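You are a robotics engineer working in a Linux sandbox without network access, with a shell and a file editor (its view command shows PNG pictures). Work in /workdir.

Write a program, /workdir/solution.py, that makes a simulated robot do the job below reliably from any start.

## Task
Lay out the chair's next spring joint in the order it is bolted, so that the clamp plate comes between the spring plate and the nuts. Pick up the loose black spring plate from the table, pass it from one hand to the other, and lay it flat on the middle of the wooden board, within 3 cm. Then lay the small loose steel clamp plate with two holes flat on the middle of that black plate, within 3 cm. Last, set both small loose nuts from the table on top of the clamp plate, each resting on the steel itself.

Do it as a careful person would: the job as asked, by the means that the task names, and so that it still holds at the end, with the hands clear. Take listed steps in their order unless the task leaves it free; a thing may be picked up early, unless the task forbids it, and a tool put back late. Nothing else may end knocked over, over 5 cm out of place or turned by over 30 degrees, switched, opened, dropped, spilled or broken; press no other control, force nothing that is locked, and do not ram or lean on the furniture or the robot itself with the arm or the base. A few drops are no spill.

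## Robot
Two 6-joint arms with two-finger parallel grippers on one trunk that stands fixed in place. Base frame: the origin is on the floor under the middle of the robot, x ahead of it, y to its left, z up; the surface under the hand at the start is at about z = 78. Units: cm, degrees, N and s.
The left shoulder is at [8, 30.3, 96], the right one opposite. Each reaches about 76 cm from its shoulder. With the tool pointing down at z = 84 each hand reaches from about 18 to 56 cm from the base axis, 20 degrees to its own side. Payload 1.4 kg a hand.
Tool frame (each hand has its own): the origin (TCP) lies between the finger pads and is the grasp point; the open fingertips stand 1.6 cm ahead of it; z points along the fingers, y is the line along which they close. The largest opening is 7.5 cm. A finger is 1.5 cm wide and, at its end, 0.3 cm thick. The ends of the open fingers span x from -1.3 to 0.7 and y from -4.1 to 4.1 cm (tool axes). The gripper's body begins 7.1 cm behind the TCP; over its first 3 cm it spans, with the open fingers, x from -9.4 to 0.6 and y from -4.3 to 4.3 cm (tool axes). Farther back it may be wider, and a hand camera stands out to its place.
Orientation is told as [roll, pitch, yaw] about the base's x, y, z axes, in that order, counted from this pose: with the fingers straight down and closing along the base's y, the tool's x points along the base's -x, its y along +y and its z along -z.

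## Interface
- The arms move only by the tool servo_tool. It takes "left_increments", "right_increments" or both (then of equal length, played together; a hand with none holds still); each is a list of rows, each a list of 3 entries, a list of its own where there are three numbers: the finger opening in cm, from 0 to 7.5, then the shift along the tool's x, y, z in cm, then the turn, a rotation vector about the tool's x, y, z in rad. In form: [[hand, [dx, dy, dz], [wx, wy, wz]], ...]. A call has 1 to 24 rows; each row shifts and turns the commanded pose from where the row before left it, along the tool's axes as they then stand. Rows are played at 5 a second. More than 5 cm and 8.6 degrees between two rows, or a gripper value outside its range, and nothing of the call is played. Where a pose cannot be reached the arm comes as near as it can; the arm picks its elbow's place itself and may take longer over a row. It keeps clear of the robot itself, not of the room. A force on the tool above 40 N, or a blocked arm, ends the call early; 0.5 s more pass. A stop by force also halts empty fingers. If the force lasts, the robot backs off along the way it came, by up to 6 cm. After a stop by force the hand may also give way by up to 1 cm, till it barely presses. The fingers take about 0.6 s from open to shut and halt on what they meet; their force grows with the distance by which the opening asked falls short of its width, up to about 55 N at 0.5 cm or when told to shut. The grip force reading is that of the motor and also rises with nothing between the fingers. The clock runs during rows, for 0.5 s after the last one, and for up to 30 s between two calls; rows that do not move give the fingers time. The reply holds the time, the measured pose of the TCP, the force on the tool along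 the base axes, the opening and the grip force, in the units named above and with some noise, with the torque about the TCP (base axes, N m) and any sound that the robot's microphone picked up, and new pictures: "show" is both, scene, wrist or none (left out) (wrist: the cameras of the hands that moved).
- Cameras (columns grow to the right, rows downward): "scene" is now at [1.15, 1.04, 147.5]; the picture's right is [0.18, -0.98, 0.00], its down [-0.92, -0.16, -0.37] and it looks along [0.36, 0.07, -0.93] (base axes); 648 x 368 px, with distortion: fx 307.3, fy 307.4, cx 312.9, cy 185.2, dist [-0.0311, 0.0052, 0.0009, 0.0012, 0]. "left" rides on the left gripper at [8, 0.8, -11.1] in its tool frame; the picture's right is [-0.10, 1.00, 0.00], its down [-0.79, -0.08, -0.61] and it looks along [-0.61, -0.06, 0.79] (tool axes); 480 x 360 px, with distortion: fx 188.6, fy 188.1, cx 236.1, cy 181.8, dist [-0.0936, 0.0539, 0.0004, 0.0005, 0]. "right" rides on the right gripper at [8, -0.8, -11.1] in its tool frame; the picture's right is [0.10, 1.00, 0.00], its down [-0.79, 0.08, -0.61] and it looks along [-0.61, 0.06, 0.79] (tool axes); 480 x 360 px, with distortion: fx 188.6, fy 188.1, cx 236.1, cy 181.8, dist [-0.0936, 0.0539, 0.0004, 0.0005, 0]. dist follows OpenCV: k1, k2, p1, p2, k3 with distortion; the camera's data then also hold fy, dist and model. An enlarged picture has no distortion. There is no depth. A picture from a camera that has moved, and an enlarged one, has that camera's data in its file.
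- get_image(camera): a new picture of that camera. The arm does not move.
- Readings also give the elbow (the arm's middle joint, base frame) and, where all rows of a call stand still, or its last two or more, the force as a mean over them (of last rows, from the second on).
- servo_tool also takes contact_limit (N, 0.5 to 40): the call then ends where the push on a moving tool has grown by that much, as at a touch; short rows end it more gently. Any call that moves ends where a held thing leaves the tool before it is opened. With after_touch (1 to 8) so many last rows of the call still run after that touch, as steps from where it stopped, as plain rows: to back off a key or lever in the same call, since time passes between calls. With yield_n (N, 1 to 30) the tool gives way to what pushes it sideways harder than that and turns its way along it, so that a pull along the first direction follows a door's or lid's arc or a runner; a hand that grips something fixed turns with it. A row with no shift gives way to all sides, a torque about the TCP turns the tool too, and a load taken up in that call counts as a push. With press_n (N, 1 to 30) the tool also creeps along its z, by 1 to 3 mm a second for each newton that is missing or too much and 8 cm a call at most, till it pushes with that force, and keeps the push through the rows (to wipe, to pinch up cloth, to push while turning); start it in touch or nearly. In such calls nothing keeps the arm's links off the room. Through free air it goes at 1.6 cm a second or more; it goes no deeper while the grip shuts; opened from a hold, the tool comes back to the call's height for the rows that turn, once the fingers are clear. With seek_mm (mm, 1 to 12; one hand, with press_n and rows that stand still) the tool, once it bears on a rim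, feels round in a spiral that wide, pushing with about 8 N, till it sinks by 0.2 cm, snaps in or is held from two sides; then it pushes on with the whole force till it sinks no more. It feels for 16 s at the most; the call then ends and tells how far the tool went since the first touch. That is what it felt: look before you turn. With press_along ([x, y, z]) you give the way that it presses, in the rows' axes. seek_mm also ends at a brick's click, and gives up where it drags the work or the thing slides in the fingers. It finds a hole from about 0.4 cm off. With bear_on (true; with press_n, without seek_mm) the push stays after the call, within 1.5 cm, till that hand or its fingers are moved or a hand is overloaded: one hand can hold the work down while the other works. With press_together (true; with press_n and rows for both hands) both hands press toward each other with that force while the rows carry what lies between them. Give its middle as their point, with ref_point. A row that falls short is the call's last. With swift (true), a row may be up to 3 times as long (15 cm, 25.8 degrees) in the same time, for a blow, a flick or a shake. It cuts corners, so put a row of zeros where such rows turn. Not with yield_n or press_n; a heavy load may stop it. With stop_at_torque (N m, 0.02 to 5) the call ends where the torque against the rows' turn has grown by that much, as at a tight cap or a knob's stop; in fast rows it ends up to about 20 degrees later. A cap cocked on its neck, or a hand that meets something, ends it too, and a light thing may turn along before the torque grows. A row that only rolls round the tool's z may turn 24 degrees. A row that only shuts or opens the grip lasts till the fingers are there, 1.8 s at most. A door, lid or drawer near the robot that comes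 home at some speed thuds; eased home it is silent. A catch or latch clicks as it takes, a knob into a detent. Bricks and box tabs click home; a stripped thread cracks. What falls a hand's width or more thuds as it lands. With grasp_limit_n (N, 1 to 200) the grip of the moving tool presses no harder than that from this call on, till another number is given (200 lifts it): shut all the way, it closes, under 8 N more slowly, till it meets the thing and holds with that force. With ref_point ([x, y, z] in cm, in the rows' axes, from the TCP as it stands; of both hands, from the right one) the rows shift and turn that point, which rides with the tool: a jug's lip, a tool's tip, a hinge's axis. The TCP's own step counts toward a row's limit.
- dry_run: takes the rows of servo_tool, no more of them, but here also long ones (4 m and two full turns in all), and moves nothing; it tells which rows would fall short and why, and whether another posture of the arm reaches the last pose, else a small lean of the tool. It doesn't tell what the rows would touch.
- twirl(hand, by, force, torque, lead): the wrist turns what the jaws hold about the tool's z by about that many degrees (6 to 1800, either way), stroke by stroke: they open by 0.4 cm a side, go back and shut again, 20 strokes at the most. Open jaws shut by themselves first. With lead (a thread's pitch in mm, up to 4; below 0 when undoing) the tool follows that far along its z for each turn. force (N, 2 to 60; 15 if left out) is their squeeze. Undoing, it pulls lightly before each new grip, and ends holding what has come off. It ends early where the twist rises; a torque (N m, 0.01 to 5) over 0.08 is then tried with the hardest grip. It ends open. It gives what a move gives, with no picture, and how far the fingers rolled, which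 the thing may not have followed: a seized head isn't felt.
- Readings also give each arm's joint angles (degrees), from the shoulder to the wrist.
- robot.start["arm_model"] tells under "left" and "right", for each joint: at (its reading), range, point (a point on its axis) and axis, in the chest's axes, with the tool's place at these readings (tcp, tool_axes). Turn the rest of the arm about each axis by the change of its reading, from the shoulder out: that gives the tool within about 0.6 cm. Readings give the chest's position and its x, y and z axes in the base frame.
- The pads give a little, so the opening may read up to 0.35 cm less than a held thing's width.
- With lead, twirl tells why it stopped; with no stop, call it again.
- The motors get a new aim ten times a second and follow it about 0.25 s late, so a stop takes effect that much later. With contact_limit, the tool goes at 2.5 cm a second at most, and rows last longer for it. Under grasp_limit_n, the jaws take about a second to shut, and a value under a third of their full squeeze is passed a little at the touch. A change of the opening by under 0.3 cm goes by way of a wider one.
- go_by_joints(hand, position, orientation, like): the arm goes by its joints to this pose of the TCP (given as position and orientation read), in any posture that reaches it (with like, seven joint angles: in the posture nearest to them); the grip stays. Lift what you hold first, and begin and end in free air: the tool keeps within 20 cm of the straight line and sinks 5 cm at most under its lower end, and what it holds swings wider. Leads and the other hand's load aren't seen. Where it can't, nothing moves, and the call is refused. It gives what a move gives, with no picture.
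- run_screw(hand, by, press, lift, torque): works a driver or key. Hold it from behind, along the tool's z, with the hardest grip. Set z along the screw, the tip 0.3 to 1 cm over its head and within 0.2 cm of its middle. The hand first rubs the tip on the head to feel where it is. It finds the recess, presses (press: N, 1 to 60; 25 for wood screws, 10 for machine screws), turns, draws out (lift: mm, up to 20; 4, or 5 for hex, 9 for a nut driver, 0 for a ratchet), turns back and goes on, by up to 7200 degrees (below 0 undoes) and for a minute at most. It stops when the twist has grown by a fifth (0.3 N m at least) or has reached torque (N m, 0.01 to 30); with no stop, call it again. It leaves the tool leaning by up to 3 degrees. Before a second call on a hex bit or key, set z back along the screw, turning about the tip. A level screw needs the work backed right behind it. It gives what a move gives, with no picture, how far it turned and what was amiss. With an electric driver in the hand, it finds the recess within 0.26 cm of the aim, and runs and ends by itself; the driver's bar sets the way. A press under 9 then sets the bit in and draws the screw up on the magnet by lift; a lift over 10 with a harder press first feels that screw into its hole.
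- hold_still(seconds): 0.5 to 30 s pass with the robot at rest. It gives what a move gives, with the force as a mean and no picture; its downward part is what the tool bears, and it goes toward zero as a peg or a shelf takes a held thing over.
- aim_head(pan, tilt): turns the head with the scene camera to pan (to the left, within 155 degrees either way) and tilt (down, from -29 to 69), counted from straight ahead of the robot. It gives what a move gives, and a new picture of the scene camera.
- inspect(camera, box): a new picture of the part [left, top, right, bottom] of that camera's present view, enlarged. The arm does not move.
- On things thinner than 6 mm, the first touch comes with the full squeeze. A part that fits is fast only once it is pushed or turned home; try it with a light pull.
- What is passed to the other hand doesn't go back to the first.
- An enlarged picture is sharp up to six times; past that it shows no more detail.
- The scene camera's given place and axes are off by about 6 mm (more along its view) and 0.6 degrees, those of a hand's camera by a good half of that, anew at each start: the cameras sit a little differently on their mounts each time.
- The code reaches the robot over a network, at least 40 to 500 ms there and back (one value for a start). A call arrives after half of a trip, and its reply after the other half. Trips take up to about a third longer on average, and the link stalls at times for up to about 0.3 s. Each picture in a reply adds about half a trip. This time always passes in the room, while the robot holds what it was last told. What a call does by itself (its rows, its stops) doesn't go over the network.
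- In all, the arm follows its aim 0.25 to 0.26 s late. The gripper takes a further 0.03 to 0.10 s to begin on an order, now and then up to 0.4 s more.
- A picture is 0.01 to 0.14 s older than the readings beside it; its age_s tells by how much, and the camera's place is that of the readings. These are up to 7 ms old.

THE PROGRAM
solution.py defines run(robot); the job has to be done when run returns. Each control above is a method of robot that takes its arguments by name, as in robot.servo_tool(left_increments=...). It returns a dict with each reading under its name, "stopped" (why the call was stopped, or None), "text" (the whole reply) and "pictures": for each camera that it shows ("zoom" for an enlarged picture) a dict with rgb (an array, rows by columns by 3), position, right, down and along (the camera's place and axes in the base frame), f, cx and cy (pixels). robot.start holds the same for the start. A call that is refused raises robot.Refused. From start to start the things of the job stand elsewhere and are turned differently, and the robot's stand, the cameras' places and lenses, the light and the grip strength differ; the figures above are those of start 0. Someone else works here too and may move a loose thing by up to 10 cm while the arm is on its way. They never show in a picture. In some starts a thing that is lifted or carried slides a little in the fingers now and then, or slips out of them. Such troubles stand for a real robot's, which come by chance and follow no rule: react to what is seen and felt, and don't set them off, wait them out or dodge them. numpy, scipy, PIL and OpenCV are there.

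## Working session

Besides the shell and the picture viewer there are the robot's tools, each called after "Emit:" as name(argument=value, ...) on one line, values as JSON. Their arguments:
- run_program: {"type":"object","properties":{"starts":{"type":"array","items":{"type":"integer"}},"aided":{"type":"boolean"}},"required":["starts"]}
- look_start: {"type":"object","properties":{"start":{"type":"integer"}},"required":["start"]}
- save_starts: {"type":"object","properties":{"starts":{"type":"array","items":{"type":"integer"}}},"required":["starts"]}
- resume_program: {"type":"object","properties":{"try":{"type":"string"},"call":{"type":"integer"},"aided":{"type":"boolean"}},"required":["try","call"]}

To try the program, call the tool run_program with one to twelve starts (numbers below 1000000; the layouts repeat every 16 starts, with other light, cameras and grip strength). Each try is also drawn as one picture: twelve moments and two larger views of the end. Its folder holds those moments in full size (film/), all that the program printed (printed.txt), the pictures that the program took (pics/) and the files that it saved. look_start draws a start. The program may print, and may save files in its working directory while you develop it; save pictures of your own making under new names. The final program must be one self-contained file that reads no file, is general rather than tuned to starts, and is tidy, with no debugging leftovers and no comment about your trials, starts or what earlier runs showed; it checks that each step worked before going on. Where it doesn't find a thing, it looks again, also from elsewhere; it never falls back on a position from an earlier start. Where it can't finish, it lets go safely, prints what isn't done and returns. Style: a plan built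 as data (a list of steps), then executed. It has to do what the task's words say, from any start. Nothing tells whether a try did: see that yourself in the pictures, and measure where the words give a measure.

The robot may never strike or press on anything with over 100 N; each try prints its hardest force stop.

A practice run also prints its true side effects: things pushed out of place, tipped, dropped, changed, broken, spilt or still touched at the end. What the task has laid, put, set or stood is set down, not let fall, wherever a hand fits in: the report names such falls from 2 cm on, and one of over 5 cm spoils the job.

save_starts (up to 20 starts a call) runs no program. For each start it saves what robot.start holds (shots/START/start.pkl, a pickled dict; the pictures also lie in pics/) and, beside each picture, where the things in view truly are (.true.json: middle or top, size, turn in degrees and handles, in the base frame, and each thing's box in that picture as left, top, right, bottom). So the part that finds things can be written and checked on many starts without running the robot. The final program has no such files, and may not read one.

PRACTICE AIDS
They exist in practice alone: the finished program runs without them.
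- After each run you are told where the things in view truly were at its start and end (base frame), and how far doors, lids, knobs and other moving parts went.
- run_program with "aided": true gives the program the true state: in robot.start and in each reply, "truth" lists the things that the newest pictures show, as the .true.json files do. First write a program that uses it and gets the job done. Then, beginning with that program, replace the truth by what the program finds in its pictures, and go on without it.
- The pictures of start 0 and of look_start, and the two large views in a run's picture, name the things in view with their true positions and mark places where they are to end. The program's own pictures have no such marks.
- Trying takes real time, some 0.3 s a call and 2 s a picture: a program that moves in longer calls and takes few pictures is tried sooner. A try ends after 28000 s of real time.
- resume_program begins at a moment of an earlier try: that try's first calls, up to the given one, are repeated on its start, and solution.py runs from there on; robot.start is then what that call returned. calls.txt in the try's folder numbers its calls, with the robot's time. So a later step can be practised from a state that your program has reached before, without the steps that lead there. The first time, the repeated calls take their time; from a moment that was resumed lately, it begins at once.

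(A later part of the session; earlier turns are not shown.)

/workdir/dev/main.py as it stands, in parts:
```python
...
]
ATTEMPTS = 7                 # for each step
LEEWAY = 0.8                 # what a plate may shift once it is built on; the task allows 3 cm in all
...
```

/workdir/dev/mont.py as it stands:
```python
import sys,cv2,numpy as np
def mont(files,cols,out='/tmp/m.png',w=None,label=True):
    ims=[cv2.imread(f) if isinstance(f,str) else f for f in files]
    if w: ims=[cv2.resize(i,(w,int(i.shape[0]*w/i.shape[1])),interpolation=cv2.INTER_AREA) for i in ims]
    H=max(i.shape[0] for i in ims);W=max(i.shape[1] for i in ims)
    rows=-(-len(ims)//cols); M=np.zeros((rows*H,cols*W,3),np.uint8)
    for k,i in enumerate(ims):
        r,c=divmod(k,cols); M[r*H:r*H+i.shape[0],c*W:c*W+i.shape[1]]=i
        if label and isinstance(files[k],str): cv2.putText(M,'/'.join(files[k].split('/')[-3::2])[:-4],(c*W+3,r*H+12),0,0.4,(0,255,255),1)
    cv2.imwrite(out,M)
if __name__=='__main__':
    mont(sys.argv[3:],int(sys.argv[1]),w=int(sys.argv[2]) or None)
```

View /workdir/runs/020_start4004/film.png

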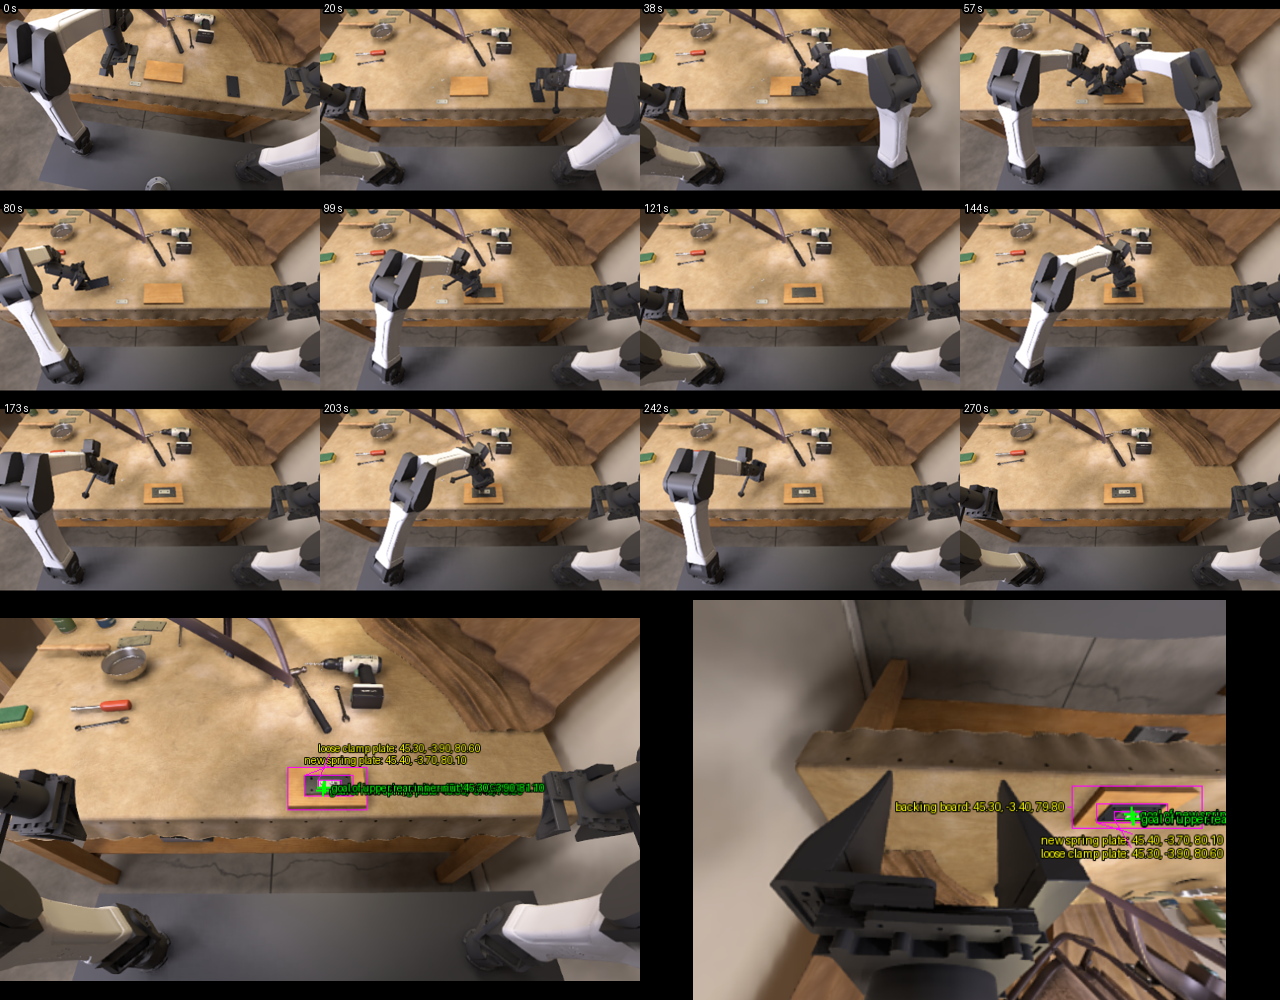

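View /workdir/runs/020_start4008/film.png

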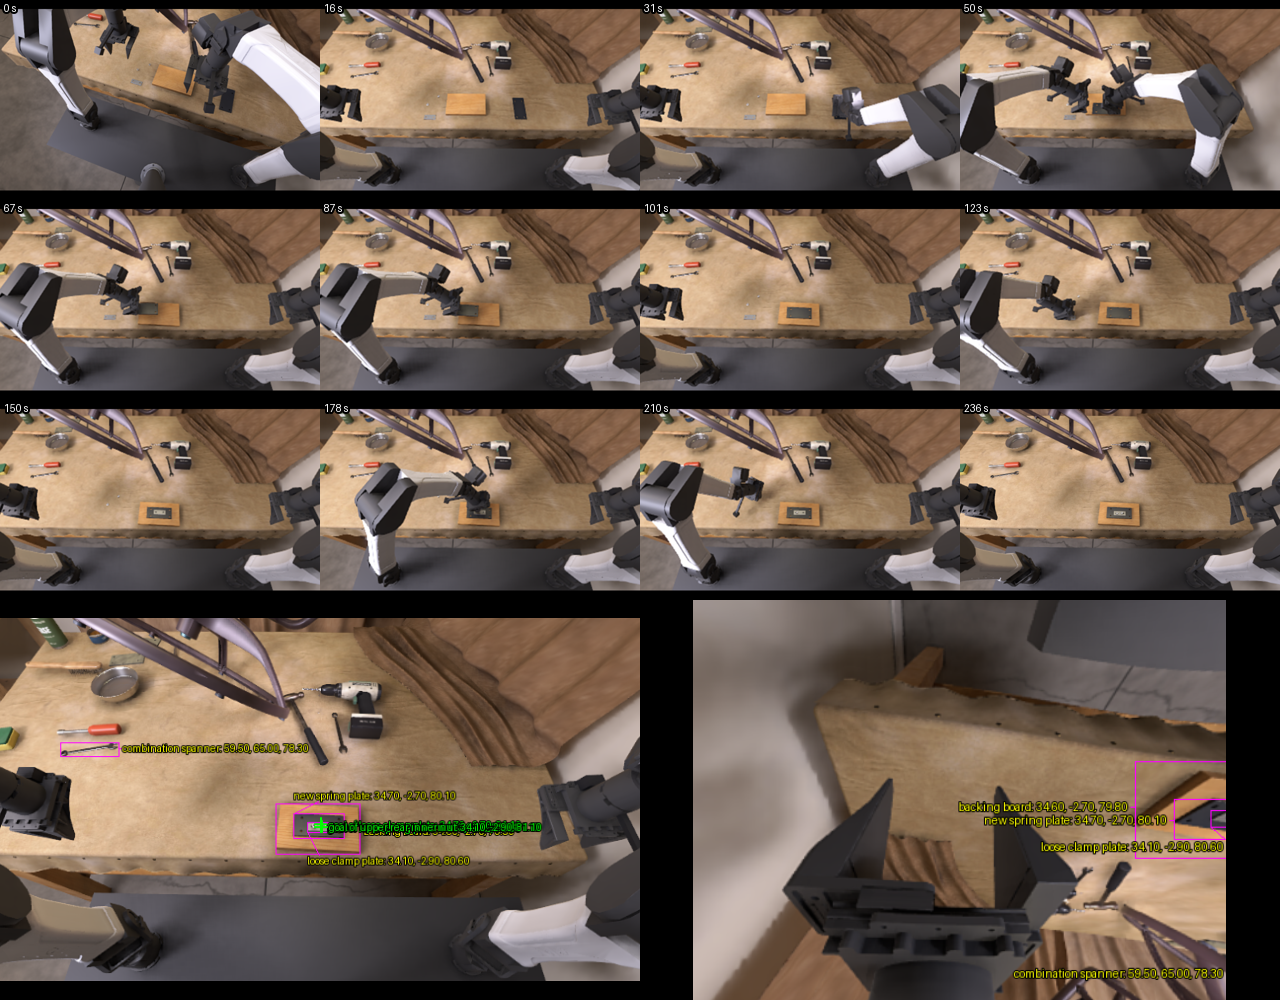

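Emit:
run_program(starts=[4012,4013,4014,4015,73218,150467,281940,399127,512349,648206,777771,905532])

```text
start 4012: the program ran to its end; ended at 196 s after 151 calls; force stops 0; side effects: none; picture: runs/021_start4012/film.png
truly, at the start (base frame, cm): new spring plate middle [45.8, -31.6, 78.3], turned 0.0 degrees; backing board top [50.0, 4.0, 79.8], turned -90.0 degrees; loose clamp plate middle [41.4, 18.3, 78.2], turned 0.0 degrees
truly, at the end (base frame, cm): new spring plate middle [50.2, 3.6, 80.1], turned 119.0 degrees; backing board top [50.0, 4.0, 79.8], turned -90.0 degrees; loose clamp plate middle [50.3, 3.4, 80.6], turned 44.0 degrees; upper rear outer nut middle [49.3, 4.3, 81.1], turned -107.0 degrees; upper rear inner nut middle [50.6, 2.6, 81.1], turned -106.0 degrees
truly, parts that move: drill trigger slides from 0 (shut) to 8 (open) mm: -0 at the start, -0 to -0 on the way, -0 at the end; release button of the drill battery slides from 0 (shut) to 2 (open) mm: -0 at the start, -0 to -0 on the way, -0 at the end; drill chuck turns from 0 (shut) to 360 (open) degrees: -0 at the start, -0 to -0 on the way, -0 at the end; drill direction switch slides from -4 (shut) to 4 (open) mm: -3.5 at the start, -3.5 to -3.5 on the way, -3.5 at the end
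pass the spring plate over and lay it on the board
lay the clamp plate on the spring plate
set the first nut on the clamp plate
set the second nut on the clamp plate

start 4013: the program ran to its end; ended at 205 s after 146 calls; force stops 0; side effects: none; picture: runs/021_start4013/film.png
truly, at the start (base frame, cm): new spring plate middle [41.1, -23.7, 78.3], turned 0.0 degrees; backing board top [45.0, -1.0, 79.8], turned -90.0 degrees; loose clamp plate middle [37.0, 13.3, 78.2], turned 0.0 degrees; combination spanner middle [72.0, -14.2, 78.3], turned -172.0 degrees; drill battery middle [71.4, -21.9, 80.8], turned 87.0 degrees
truly, at the end (base frame, cm): new spring plate middle [45.0, -0.9, 80.1], turned 104.0 degrees; backing board top [45.0, -1.0, 79.8], turned -90.0 degrees; loose clamp plate middle [45.1, -1.1, 80.6], turned 29.0 degrees; upper rear outer nut middle [44.3, 0.1, 81.1], turned -121.0 degrees; upper rear inner nut middle [45.4, -1.7, 81.1], turned -121.0 degrees; combination spanner middle [64.5, 60.0, 78.3], turned -78.0 degrees
truly, parts that move: release button of the drill battery slides from 0 (shut) to 2 (open) mm: -0 at the start, -0 to -0 on the way, -0 at the end; drill trigger slides from 0 (shut) to 8 (open) mm: -0 at the start, -0 to -0 on the way, -0 at the end; drill chuck turns from 0 (shut) to 360 (open) degrees: -0 at the start, -0 to -0 on the way, -0 at the end; drill direction switch slides from -4 (shut) to 4 (open) mm: -3.5 at the start, -3.5 to -3.5 on the way, -3.5 at the end
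pass the spring plate over and lay it on the board
lay the clamp plate on the spring plate
set the first nut on the clamp plate
set the second nut on the clamp plate

start 4014: the program ran to its end; ended at 212 s after 162 calls; force stops 0; side effects: none; picture: runs/021_start4014/film.png
truly, at the start (base frame, cm): new spring plate middle [36.6, -40.1, 78.3], turned 0.0 degrees; backing board top [40.0, -1.0, 79.8], turned -90.0 degrees; loose clamp plate middle [32.5, 16.8, 78.2], turned 0.0 degrees; upper rear outer nut middle [40.0, 19.0, 78.3], turned -90.0 degrees; upper rear inner nut middle [45.0, 14.0, 78.3], turned -90.0 degrees
truly, at the end (base frame, cm): new spring plate middle [47.1, -0.1, 80.1], turned 135.0 degrees; backing board top [47.1, -0.2, 79.8], turned -90.0 degrees; loose clamp plate middle [47.3, -0.4, 80.6], turned 60.0 degrees; upper rear outer nut middle [45.6, 0.3, 81.1], turned -90.0 degrees; upper rear inner nut middle [47.5, -0.7, 81.1], turned -90.0 degrees; combination spanner middle [59.5, 60.0, 78.3], turned -78.0 degrees
truly, parts that move: drill trigger slides from 0 (shut) to 8 (open) mm: -0 at the start, -0 to -0 on the way, -0 at the end; drill direction switch slides from -4 (shut) to 4 (open) mm: -3.5 at the start, -3.5 to -3.5 on the way, -3.5 at the end; release button of the drill battery slides from 0 (shut) to 2 (open) mm: -0 at the start, -0 to -0 on the way, -0 at the end; drill chuck turns from 0 (shut) to 360 (open) degrees: -0 at the start, -0 to -0 on the way, -0 at the end
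pass the spring plate over and lay it on the board
lay the clamp plate on the spring plate
set the first nut on the clamp plate
set the second nut on the clamp plate

start 4015: the program ran to its end; ended at 265 s after 149 calls; force stops 0; side effects: none; picture: runs/021_start4015/film.png
truly, at the start (base frame, cm): new spring plate middle [43.3, -27.5, 78.3], turned 0.0 degrees; backing board top [45.0, 4.0, 79.8], turned -90.0 degrees; loose clamp plate middle [37.8, 19.9, 78.2], turned 0.0 degrees; combination spanner middle [72.0, -9.2, 78.3], turned -172.0 degrees; drill battery middle [71.4, -16.9, 80.8], turned 87.0 degrees
truly, at the end (base frame, cm): new spring plate middle [45.2, 3.6, 80.1], turned 120.0 degrees; backing board top [45.0, 4.0, 79.8], turned -90.0 degrees; loose clamp plate middle [45.3, 3.4, 80.6], turned 44.0 degrees; upper rear outer nut middle [44.5, 4.1, 81.1], turned -105.0 degrees; upper rear inner nut middle [45.9, 2.5, 81.1], turned -105.0 degrees
truly, parts that move: drill trigger slides from 0 (shut) to 8 (open) mm: -0 at the start, -0 to -0 on the way, -0 at the end; drill direction switch slides from -4 (shut) to 4 (open) mm: -3.5 at the start, -3.5 to -3.5 on the way, -3.5 at the end; release button of the drill battery slides from 0 (shut) to 2 (open) mm: -0 at the start, -0 to -0 on the way, -0 at the end; drill chuck turns from 0 (shut) to 360 (open) degrees: -0 at the start, -0 to -0 on the way, -0 at the end
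pass the spring plate over and lay it on the board
lay the clamp plate on the spring plate
set the first nut on the clamp plate
set the second nut on the clamp plate

start 73218: the program ran to its end; ended at 200 s after 159 calls; force stops 0; side effects: none; picture: runs/021_start73218/film.png
truly, at the start (base frame, cm): new spring plate middle [48.1, -37.3, 78.3], turned 0.0 degrees; backing board top [50.0, 4.0, 79.8], turned -90.0 degrees; loose clamp plate middle [43.0, 18.0, 78.2], turned 0.0 degrees
truly, at the end (base frame, cm): new spring plate middle [49.9, 4.0, 80.1], turned 120.0 degrees; backing board top [50.0, 4.0, 79.8], turned -90.0 degrees; loose clamp plate middle [50.1, 3.7, 80.6], turned 45.0 degrees; upper rear outer nut middle [49.1, 4.4, 81.1], turned -104.0 degrees; upper rear inner nut middle [50.7, 3.1, 81.1], turned -105.0 degrees
truly, parts that move: drill trigger slides from 0 (shut) to 8 (open) mm: -0 at the start, -0 to -0 on the way, -0 at the end; release button of the drill battery slides from 0 (shut) to 2 (open) mm: -0 at the start, -0 to -0 on the way, -0 at the end; drill chuck turns from 0 (shut) to 360 (open) degrees: -0 at the start, -0 to -0 on the way, -0 at the end; drill direction switch slides from -4 (shut) to 4 (open) mm: -3.5 at the start, -3.5 to -3.5 on the way, -3.5 at the end
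pass the spring plate over and lay it on the board
lay the clamp plate on the spring plate
set the first nut on the clamp plate
set the second nut on the clamp plate

start 150467: the program ran to its end; ended at 204 s after 147 calls; force stops 0; side effects: none; picture: runs/021_start150467/film.png
truly, at the start (base frame, cm): new spring plate middle [42.0, -36.4, 78.3], turned 0.0 degrees; backing board top [45.0, 4.0, 79.8], turned -90.0 degrees; loose clamp plate middle [37.0, 20.5, 78.2], turned 0.0 degrees; combination spanner middle [72.0, -9.2, 78.3], turned -172.0 degrees
truly, at the end (base frame, cm): new spring plate middle [45.0, 4.1, 80.1], turned 104.0 degrees; backing board top [45.0, 4.0, 79.8], turned -90.0 degrees; loose clamp plate middle [45.2, 3.9, 80.6], turned 44.0 degrees; upper rear outer nut middle [44.0, 4.8, 81.1], turned -107.0 degrees; upper rear inner nut middle [45.5, 3.4, 81.1], turned -107.0 degrees
truly, parts that move: release button of the drill battery slides from 0 (shut) to 2 (open) mm: -0 at the start, -0 to -0 on the way, -0 at the end; drill trigger slides from 0 (shut) to 8 (open) mm: -0 at the start, -0 to -0 on the way, -0 at the end; drill chuck turns from 0 (shut) to 360 (open) degrees: -0 at the start, -0 to -0 on the way, -0 at the end; drill direction switch slides from -4 (shut) to 4 (open) mm: -3.5 at the start, -3.5 to -3.5 on the way, -3.5 at the end
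pass the spring plate over and lay it on the board
lay the clamp plate on the spring plate
set the first nut on the clamp plate
set the second nut on the clamp plate

start 281940: the program ran to its end; ended at 220 s after 155 calls; force stops 0; side effects: none; picture: runs/021_start281940/film.png
truly, at the start (base frame, cm): new spring plate middle [46.5, -32.1, 78.3], turned 0.0 degrees; backing board top [50.0, 4.0, 79.8], turned -90.0 degrees; loose clamp plate middle [41.1, 17.9, 78.2], turned 0.0 degrees
truly, at the end (base frame, cm): new spring plate middle [50.2, 3.6, 80.1], turned 119.0 degrees; backing board top [50.0, 4.0, 79.8], turned -90.0 degrees; loose clamp plate middle [50.5, 3.3, 80.6], turned 44.0 degrees; upper rear outer nut middle [49.7, 3.9, 81.1], turned -106.0 degrees; upper rear inner nut middle [51.1, 2.6, 81.1], turned -106.0 degrees
truly, parts that move: drill trigger slides from 0 (shut) to 8 (open) mm: -0 at the start, -0 to -0 on the way, -0 at the end; release button of the drill battery slides from 0 (shut) to 2 (open) mm: -0 at the start, -0 to -0 on the way, -0 at the end; drill chuck turns from 0 (shut) to 360 (open) degrees: -0 at the start, -0 to -0 on the way, -0 at the end; drill direction switch slides from -4 (shut) to 4 (open) mm: -3.5 at the start, -3.5 to -3.5 on the way, -3.5 at the end
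pass the spring plate over and lay it on the board
lay the clamp plate on the spring plate
set the first nut on the clamp plate
set the second nut on the clamp plate

start 399127: the program ran to its end; ended at 233 s after 149 calls; force stops 0; side effects: none; picture: runs/021_start399127/film.png
truly, at the start (base frame, cm): new spring plate middle [46.5, -20.4, 78.3], turned 0.0 degrees; backing board top [50.0, -1.0, 79.8], turned -90.0 degrees; loose clamp plate middle [41.1, 15.8, 78.2], turned 0.0 degrees
truly, at the end (base frame, cm): new spring plate middle [49.9, -1.1, 80.1], turned 120.0 degrees; backing board top [50.0, -1.0, 79.8], turned -90.0 degrees; loose clamp plate middle [49.8, -1.2, 80.6], turned 30.0 degrees; upper rear outer nut middle [49.2, -0.3, 81.1], turned -122.0 degrees; upper rear inner nut middle [50.2, -2.2, 81.1], turned -119.0 degrees
truly, parts that move: drill trigger slides from 0 (shut) to 8 (open) mm: -0 at the start, -0 to -0 on the way, -0 at the end; release button of the drill battery slides from 0 (shut) to 2 (open) mm: -0 at the start, -0 to -0 on the way, -0 at the end; drill direction switch slides from -4 (shut) to 4 (open) mm: -3.5 at the start, -3.5 to -3.5 on the way, -3.5 at the end; drill chuck turns from 0 (shut) to 360 (open) degrees: -0 at the start, -0 to -0 on the way, -0 at the end
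pass the spring plate over and lay it on the board
lay the clamp plate on the spring plate
set the first nut on the clamp plate
set the second nut on the clamp plate

start 512349: the program ran to its end; ended at 191 s after 150 calls; force stops 0; side effects: none; picture: runs/021_start512349/film.png
truly, at the start (base frame, cm): new spring plate middle [41.1, -23.7, 78.3], turned 0.0 degrees; backing board top [45.0, -1.0, 79.8], turned -90.0 degrees; loose clamp plate middle [37.0, 13.3, 78.2], turned 0.0 degrees
truly, at the end (base frame, cm): new spring plate middle [44.9, -1.0, 80.1], turned 105.0 degrees; backing board top [45.0, -1.0, 79.8], turned -90.0 degrees; loose clamp plate middle [44.9, -1.3, 80.6], turned 31.0 degrees; upper rear outer nut middle [44.3, -0.3, 81.1], turned -120.0 degrees; upper rear inner nut middle [45.3, -2.2, 81.1], turned -120.0 degrees
truly, parts that move: drill trigger slides from 0 (shut) to 8 (open) mm: -0 at the start, -0 to -0 on the way, -0 at the end; release button of the drill battery slides from 0 (shut) to 2 (open) mm: -0 at the start, -0 to -0 on the way, -0 at the end; drill chuck turns from 0 (shut) to 360 (open) degrees: -0 at the start, -0 to -0 on the way, -0 at the end; drill direction switch slides from -4 (shut) to 4 (open) mm: -3.5 at the start, -3.5 to -3.5 on the way, -3.5 at the end
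pass the spring plate over and lay it on the board
lay the clamp plate on the spring plate
set the first nut on the clamp plate
set the second nut on the clamp plate

start 648206: the program ran to its end; ended at 235 s after 147 calls; force stops 0; side effects: none; picture: runs/021_start648206/film.png
truly, at the start (base frame, cm): new spring plate middle [36.6, -40.1, 78.3], turned 0.0 degrees; backing board top [40.0, -1.0, 79.8], turned -90.0 degrees; loose clamp plate middle [32.5, 16.8, 78.2], turned 0.0 degrees
truly, at the end (base frame, cm): new spring plate middle [40.1, -1.1, 80.1], turned 105.0 degrees; backing board top [40.0, -1.0, 79.8], turned -90.0 degrees; loose clamp plate middle [40.0, -1.4, 80.6], turned 29.0 degrees; upper rear outer nut middle [39.3, -0.3, 81.1], turned -121.0 degrees; upper rear inner nut middle [40.4, -2.3, 81.1], turned -121.0 degrees; combination spanner middle [59.5, 60.0, 78.3], turned -78.0 degrees
truly, parts that move: drill trigger slides from 0 (shut) to 8 (open) mm: -0 at the start, -0 to -0 on the way, -0 at the end; drill direction switch slides from -4 (shut) to 4 (open) mm: -3.5 at the start, -3.5 to -3.5 on the way, -3.5 at the end; release button of the drill battery slides from 0 (shut) to 2 (open) mm: -0 at the start, -0 to -0 on the way, -0 at the end; drill chuck turns from 0 (shut) to 360 (open) degrees: -0 at the start, -0 to -0 on the way, -0 at the end
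pass the spring plate over and lay it on the board
lay the clamp plate on the spring plate
set the first nut on the clamp plate
set the second nut on the clamp plate

start 777771: the program ran to its end; ended at 766 s after 430 calls; force stops 0; side effects: none; picture: runs/021_start777771/film.png
truly, at the start (base frame, cm): new spring plate middle [42.1, -30.2, 78.3], turned 0.0 degrees; backing board top [45.0, 4.0, 79.8], turned -90.0 degrees; loose clamp plate middle [36.5, 16.7, 78.2], turned 0.0 degrees; combination spanner middle [72.0, -9.2, 78.3], turned -172.0 degrees; drill battery middle [71.4, -16.9, 80.8], turned 87.0 degrees
truly, at the end (base frame, cm): new spring plate middle [40.5, 1.8, 80.1], turned 89.0 degrees; backing board top [45.0, 4.1, 79.8], turned -90.0 degrees; loose clamp plate middle [36.5, 16.7, 78.2], turned 0.0 degrees; upper rear outer nut middle [45.0, 24.0, 78.3], turned -90.0 degrees; upper rear inner nut middle [50.0, 19.0, 78.3], turned -90.0 degrees
truly, parts that move: release button of the drill battery slides from 0 (shut) to 2 (open) mm: -0 at the start, -0 to -0 on the way, -0 at the end
pass the spring plate over and lay it on the board
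  setback: the spring plate is no longer in the left hand
pass the spring plate over and lay it on the board
  setback: the spring plate is no longer in the left hand
pass the spring plate over and lay it on the board
  setback: the left arm stopped: stopped in row 2 (right hand): the held thing left the tool; the commanded pose is now the measured one
pass the spring plate over and lay it on the board
  setback: the left arm stopped: stopped in row 5 (right hand): the held thing left the tool; the commanded pose is now the measured one
pass the spring plate over and lay it on the board
  setback: the spring plate is no longer in the left hand
pass the spring plate over and lay it on the board
  setback: the spring plate is no longer in the left hand
pass the spring plate over and lay it on the board
  setback: the spring plate is no longer in the left hand
not done: pass the spring plate over and lay it on the board
not done: lay the clamp plate on the spring plate
not done: set the first nut on the clamp plate
not done: set the second nut on the clamp plate

start 905532: the program ran to its end; ended at 234 s after 183 calls; force stops 0; side effects: none; picture: runs/021_start905532/film.png
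truly, at the start (base frame, cm): new spring plate middle [45.8, -31.6, 78.3], turned 0.0 degrees; backing board top [50.0, 4.0, 79.8], turned -90.0 degrees; loose clamp plate middle [41.4, 18.3, 78.2], turned 0.0 degrees
truly, at the end (base frame, cm): new spring plate middle [43.2, 3.3, 80.1], turned 90.0 degrees; backing board top [43.3, 3.5, 79.8], turned -90.0 degrees; loose clamp plate middle [42.9, 3.0, 80.6], turned -1.0 degrees; upper rear outer nut middle [42.8, 3.9, 81.1], turned -151.0 degrees; upper rear inner nut middle [42.8, 1.7, 81.1], turned -151.0 degrees
truly, parts that move: drill trigger slides from 0 (shut) to 8 (open) mm: -0 at the start, -0 to -0 on the way, -0 at the end; release button of the drill battery slides from 0 (shut) to 2 (open) mm: -0 at the start, -0 to -0 on the way, -0 at the end
pass the spring plate over and lay it on the board
lay the clamp plate on the spring plate
set the first nut on the clamp plate
set the second nut on the clamp plate
```

```bash
cd /workdir; ls runs/020_start4002/pics | tail -12; tail -8 runs/020_start4002/calls.txt | cut -c1-150; cat $(ls runs/020_start4002/pics/*.json | grep -v true | tail -1) | head -c 600
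```

```text
187_zoom.json
187_zoom.png
189_zoom.json
189_zoom.png
196_zoom.json
196_zoom.png
197_zoom.json
197_zoom.png
198_zoom.json
198_zoom.png
199_zoom.json
199_zoom.png
161 262.4 s servo_tool
162 264.2 s servo_tool
163 265.7 s servo_tool
164 270.4 s servo_tool
165 270.7 s inspect
166 271.2 s inspect
167 271.8 s inspect
168 273.3 s inspect
{"position": [2.35, 0.0, 148.44], "right": [0.0012, -1.0, 0.0], "down": [-0.8665, -0.0011, -0.4992], "along": [0.4992, 0.0006, -0.8665], "f": 2329.5, "cx": 436.1, "cy": 352.6, "age_s": 0.049}
```

```bash
cd /workdir
cat runs/021_start777771/calls.txt | awk '{printf "%s:%s:%s ", $1,$2,substr($4,1,3)}' | fold -w 220 | head -40; ls runs/021_start777771/pics | grep png | tr '\n' ' ' | sed 's/_zoom.png//g'; ls runs/021_start777771/film
```

```text
1:2.8:ser 2:6.5:ser 3:8.1:aim 4:8.8:ins 5:9.5:ins 6:10.1:ins 7:12.5:ins 8:17.9:ins 9:18.8:dry 10:21.4:ser 11:21.8:ins 12:24.2:ser 13:24.6:ins 14:27.9:ser 15:28.3:ins 16:30.5:ser 17:30.9:ins 18:32.7:ser 19:34.7:ser 20:36.
4:ser 21:38.0:ser 22:39.9:ser 23:41.9:ser 24:47.6:ser 25:48.1:ins 26:50.8:ser 27:52.1:ser 28:54.9:ser 29:55.4:ins 30:56.1:ins 31:60.3:ser 32:62.1:ser 33:62.6:ins 34:66.1:ser 35:66.5:ins 36:68.4:ser 37:68.8:ins 38:71.3:se
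r 39:72.9:ser 40:74.2:ser 41:76.6:ser 42:79.2:ser 43:79.7:ins 44:80.4:ins 45:82.7:ser 46:84.5:ser 47:84.9:ins 48:87.7:ser 49:88.2:ins 50:90.7:ser 51:91.1:ins 52:93.6:ser 53:94.9:ser 54:96.3:ser 55:98.7:ser 56:101.7:ser 5
7:102.2:ins 58:104.5:ser 59:106.2:ser 60:106.7:ins 61:109.9:ser 62:110.3:ins 63:112.2:ser 64:112.7:ins 65:114.8:ser 66:116.1:ser 67:117.5:ser 68:119.8:ser 69:126.4:ser 70:128.4:ser 71:130.2:ser 72:132.3:ser 73:134.1:ser 
74:138.3:ser 75:139.6:ser 76:144.2:ser 77:144.6:ins 78:145.2:ins 79:145.9:ins 80:147.6:ins 81:152.7:ins 82:153.6:dry 83:158.2:ser 84:158.6:ins 85:161.6:ser 86:162.1:ins 87:164.4:ser 88:164.8:ins 89:167.1:ser 90:168.9:ser
 91:170.4:ser 92:172.4:ser 93:174.1:ser 94:175.7:ser 95:177.0:ser 96:177.5:ins 97:181.7:ser 98:183.4:ser 99:183.9:ins 100:186.9:ser 101:187.4:ins 102:189.4:ser 103:189.9:ins 104:192.1:ser 105:193.5:ser 106:194.8:ser 107:
197.2:ser 108:198.9:ser 109:199.4:ins 110:200.3:ins 111:202.7:ser 112:204.5:ser 113:204.9:ins 114:207.9:ser 115:208.4:ins 116:210.2:ser 117:210.7:ins 118:212.9:ser 119:214.3:ser 120:215.8:ser 121:218.2:ser 122:220.9:ser 
123:221.4:ins 124:223.6:ser 125:225.4:ser 126:225.8:ins 127:228.8:ser 128:229.3:ins 129:231.4:ser 130:231.9:ins 131:234.4:ser 132:235.8:ser 133:237.1:ser 134:239.4:ser 135:241.9:ser 136:243.9:ser 137:245.2:ser 138:247.8:
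ser 139:249.4:ser 140:253.6:ser 141:254.9:ser 142:256.2:ser 143:260.8:ser 144:261.2:ins 145:261.9:ins 146:262.5:ins 147:264.1:ins 148:268.7:ins 149:269.5:dry 150:274.3:ser 151:274.7:ins 152:277.4:ser 153:277.9:ins 154:27
9.9:ser 155:280.4:ins 156:282.9:ser 157:284.9:ser 158:286.5:ser 159:288.2:ser 160:290.2:ser 161:292.1:ser 162:293.5:ser 163:294.8:ser 164:295.3:ins 165:299.6:ser 166:301.3:ser 167:301.8:ins 168:304.9:ser 169:305.3:ins 17
0:307.4:ser 171:307.9:ins 172:310.4:ser 173:311.9:ser 174:313.3:ser 175:315.6:ser 176:318.7:ser 177:320.3:ser 178:322.1:ser 179:324.6:ser 180:326.4:ser 181:330.6:ser 182:332.1:ser 183:336.7:ser 184:338.0:ser 185:338.4:in
s 186:339.1:ins 187:339.8:ins 188:341.4:ins 189:346.5:ins 190:347.4:dry 191:352.0:ser 192:352.4:ins 193:354.6:ser 194:355.0:ins 195:357.1:ser 196:357.6:ins 197:359.9:ser 198:361.6:ser 199:363.2:ser 200:364.8:ser 201:366.
7:ser 202:368.5:ser 203:370.0:ser 204:371.6:ser 205:372.1:ins 206:376.4:ser 207:378.1:ser 208:378.6:ins 209:381.9:ser 210:382.3:ins 211:384.2:ser 212:384.6:ins 213:386.9:ser 214:388.3:ser 215:389.6:ser 216:392.1:ser 217:
399.2:ser 218:399.6:ins 219:401.9:ser 220:403.4:ser 221:405.6:ser 222:407.1:ser 223:411.1:ser 224:412.5:ser 225:417.1:ser 226:417.5:ins 227:418.1:ins 228:418.8:ins 229:420.1:ins 230:424.1:ins 231:424.9:dry 232:429.4:ser 
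233:429.9:ins 234:432.1:ser 235:432.5:ins 236:434.6:ser 237:435.0:ins 238:436.7:ser 239:438.0:ser 240:439.8:ser 241:441.5:ser 242:443.1:ser 243:445.1:ser 244:446.8:ser 245:448.3:ser 246:449.7:ser 247:450.1:ins 248:454.4:
ser 249:456.2:ser 250:456.6:ins 251:459.7:ser 252:460.1:ins 253:462.2:ser 254:462.7:ins 255:464.9:ser 256:466.5:ser 257:468.9:ser 258:470.6:ser 259:471.1:ins 260:471.8:ins 261:474.1:ser 262:475.9:ser 263:476.3:ins 264:48
0.1:ser 265:480.5:ins 266:482.7:ser 267:483.1:ins 268:485.4:ser 269:486.8:ser 270:488.1:ser 271:490.2:ser 272:492.8:ser 273:493.3:ins 274:495.8:ser 275:497.5:ser 276:498.0:ins 277:500.5:ser 278:500.9:ins 279:503.0:ser 28
0:503.5:ins 281:505.7:ser 282:507.1:ser 283:508.4:ser 284:510.7:ser 285:513.4:ser 286:514.9:ser 287:516.9:ser 288:518.6:ser 289:523.0:ser 290:524.3:ser 291:529.0:ser 292:529.5:ins 293:530.2:ins 294:530.8:ins 295:532.2:in
s 296:536.1:ins 297:537.0:dry 298:541.5:ser 299:541.9:ins 300:544.8:ser 301:545.3:ins 302:547.4:ser 303:547.8:ins 304:549.5:ser 305:551.2:ser 306:553.2:ser 307:554.7:ser 308:556.7:ser 309:558.5:ser 310:560.2:ser 311:561.
7:ser 312:562.2:ins 313:566.4:ser 314:568.2:ser 315:568.7:ins 316:571.9:ser 317:572.3:ins 318:574.2:ser 319:574.7:ins 320:577.2:ser 321:578.5:ser 322:579.9:ser 323:582.2:ser 324:584.0:ser 325:584.4:ins 326:585.1:ins 327:
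587.5:ser 328:589.2:ser 329:589.7:ins 330:592.1:ser 331:592.6:ins 332:595.2:ser 333:595.7:ins 334:598.2:ser 335:599.5:ser 336:600.9:ser 337:603.2:ser 338:605.9:ser 339:606.4:ins 340:608.6:ser 341:610.4:ser 342:610.8:ins 
343:613.6:ser 344:614.1:ins 345:615.9:ser 346:616.4:ins 347:618.6:ser 348:620.0:ser 349:621.3:ser 350:623.8:ser 351:626.0:ser 352:627.8:ser 353:629.4:ser 354:631.5:ser 355:633.1:ser 356:637.2:ser 357:638.6:ser 358:639.9:
ser 359:644.5:ser 360:645.0:ins 361:645.6:ins 362:646.3:ins 363:647.6:ins 364:651.6:ins 365:652.4:dry 366:657.2:ser 367:657.6:ins 368:660.5:ser 369:661.0:ins 370:663.1:ser 371:663.6:ins 372:666.2:ser 373:667.8:ser 374:66
9.3:ser 375:671.3:ser 376:673.0:ser 377:674.4:ser 378:675.9:ser 379:676.4:ins 380:680.6:ser 381:682.4:ser 382:682.8:ins 383:686.1:ser 384:686.5:ins 385:688.4:ser 386:688.9:ins 387:691.1:ser 388:692.5:ser 389:693.8:ser 39
0:696.2:ser 391:698.0:ser 392:698.4:ins 393:699.2:ins 394:701.5:ser 395:703.2:ser 396:703.7:ins 397:706.2:ser 398:706.6:ins 399:708.9:ser 400:709.5:ins 401:712.0:ser 402:713.5:ser 403:714.9:ser 404:717.2:ser 405:719.9:se
r 406:720.4:ins 407:722.6:ser 408:724.6:ser 409:725.0:ins 410:727.8:ser 411:728.2:ins 412:730.5:ser 413:730.9:ins 414:733.2:ser 415:734.5:ser 416:735.9:ser 417:738.2:ser 418:740.0:ser 419:741.9:ser 420:743.5:ser 421:745.
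6:ser 422:747.4:ser 423:751.7:ser 424:753.3:ser 425:757.7:ser 426:758.1:ins 427:758.8:ins 428:759.4:ins 429:761.0:ins 430:765.9:ins 000_left.png 000_right.png 000_scene.png 004_scene.png 005 006 007 008 009 013 016 018 021 032 037 038 042 045 047 055 056 060 062 065 073 077 079 082 099 100 101 102 103 107 110 112 121 125 127 129 136 137 141 143 145 152 155 158 160 176 177 178 179 180 184 186 188 198 202 204 206 222 223 224 225 226 229 232 234 243 247 249 251 258 266 267 268 269 270 274 276 278 289 292 294 296 302 303 306 308 310 316 320 322 324 337 338 339 340 341 344 346 348 358 361 363 365 372 373 376 378 380 386 389 392 394 408 409 410 412 413 416 418 420 428 432 434 436 442 443 446 448 450 457 460 462 464 478 479 480 481 482 00_0s.png
01_36s.png
02_60s.png
03_94s.png
04_134s.png
05_192s.png
06_239s.png
07_337s.png
08_471s.png
09_614s.png
10_681s.png
11_766s.png
```

View /workdir/runs/021_start777771/film.png

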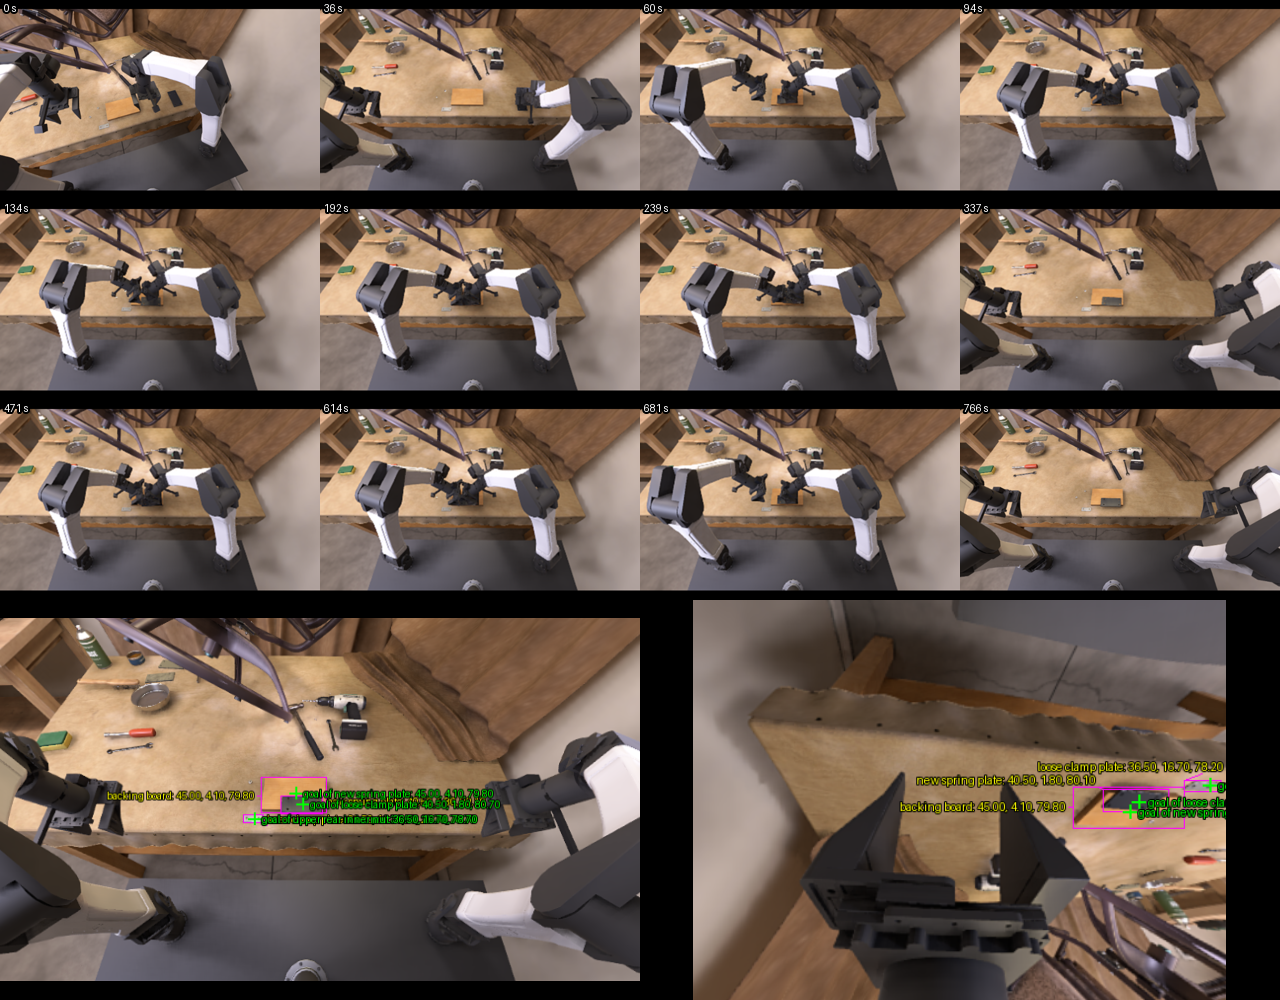

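```bash
cd /workdir && sed 's/^ATTEMPTS = 7 /ATTEMPTS = 1 /' dev/main.py > /tmp/one.py && cat /tmp/one.py dev/hooks.py > solution.py && python -c "import solution" && cat dev/viz.py dev/sum.sh
```

```text
import sys,pickle,time; sys.path.insert(0,'/workdir/dev')
from main import *
from mont import mont
np.set_printoptions(precision=2,suppress=True,linewidth=170)
def draw(view,things,img=None):
    im=np.clip(view.rgb[...,::-1],0,255).astype(np.uint8).copy() if img is None else cv2.cvtColor(np.clip(img,0,255).astype(np.uint8),cv2.COLOR_GRAY2BGR)
    for t in things:
        if t is None: continue
        pts,n=outline(view,corners(t.kind),t.pose)
        for p in view.project(apply(t.pose,pts)): cv2.circle(im,tuple(int(round(x)) for x in p),1,(0,255,0),-1)
    return im
def load(run):
    st,rec=pickle.load(open(f'/workdir/runs/{run}/rec.pkl','rb'))
    for n,k,r in rec:
        if isinstance(r,dict):
            for p in r['pictures'].values(): p['rgb']=cv2.imdecode(p['rgb'],1)
    return st,rec
def zooms(run): return [r['pictures']['zoom'] for n,k,r in load(run)[1] if n=='inspect']
if __name__=='__main__':
    # viz.py RUN COLS WIDTH z z z
    Z=zooms(sys.argv[1]); ims=[]
    for k in sys.argv[4:]:
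        im=Z[int(k)]['rgb'][...,::-1].copy(); cv2.putText(im,'z'+k,(4,16),0,.6,(0,255,255),2); ims.append(im)
    mont(ims,int(sys.argv[2]),w=int(sys.argv[3]) or None)
for d in /workdir/runs/$1_*; do echo "== $(basename $d): hand edges min $(grep -B1 ' sight ' $d/log.txt | grep -o 'edges z[0-9]* [0-9.]*' | awk '{print $3}' | sort | head -2 | tr '\n' ' ') grips $(grep 'GRIP 0 ' $d/log.txt | awk '{print $2 $6}' | tr '\n' ' ')"; grep '!!\|setback\|not done\|Traceback\|FINGERS False' $d/log.txt | cut -c1-220; done
```

Emit:
run_program(starts=[777771], aided=true)

```text
start 777771: the program ran to its end; ended at 262 s after 152 calls; force stops 0; side effects: none; picture: runs/022_start777771/film.png
truly, at the start (base frame, cm): new spring plate middle [42.1, -30.2, 78.3], turned 0.0 degrees; backing board top [45.0, 4.0, 79.8], turned -90.0 degrees; loose clamp plate middle [36.5, 16.7, 78.2], turned 0.0 degrees; combination spanner middle [72.0, -9.2, 78.3], turned -172.0 degrees; drill battery middle [71.4, -16.9, 80.8], turned 87.0 degrees
truly, at the end (base frame, cm): new spring plate middle [44.9, 4.0, 80.1], turned 120.0 degrees; backing board top [45.0, 4.0, 79.8], turned -90.0 degrees; loose clamp plate middle [45.3, 4.0, 80.6], turned 35.0 degrees; upper rear outer nut middle [44.5, 4.9, 81.1], turned -116.0 degrees; upper rear inner nut middle [45.5, 2.6, 81.1], turned -117.0 degrees
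truly, parts that move: release button of the drill battery slides from 0 (shut) to 2 (open) mm: -0 at the start, -0 to -0 on the way, -0 at the end; drill trigger slides from 0 (shut) to 8 (open) mm: -0 at the start, -0 to -0 on the way, -0 at the end; drill direction switch slides from -4 (shut) to 4 (open) mm: -3.5 at the start, -3.5 to -3.5 on the way, -3.5 at the end; drill chuck turns from 0 (shut) to 360 (open) degrees: -0 at the start, -0 to -0 on the way, -0 at the end
pass the spring plate over and lay it on the board
lay the clamp plate on the spring plate
set the first nut on the clamp plate
set the second nut on the clamp plate
```

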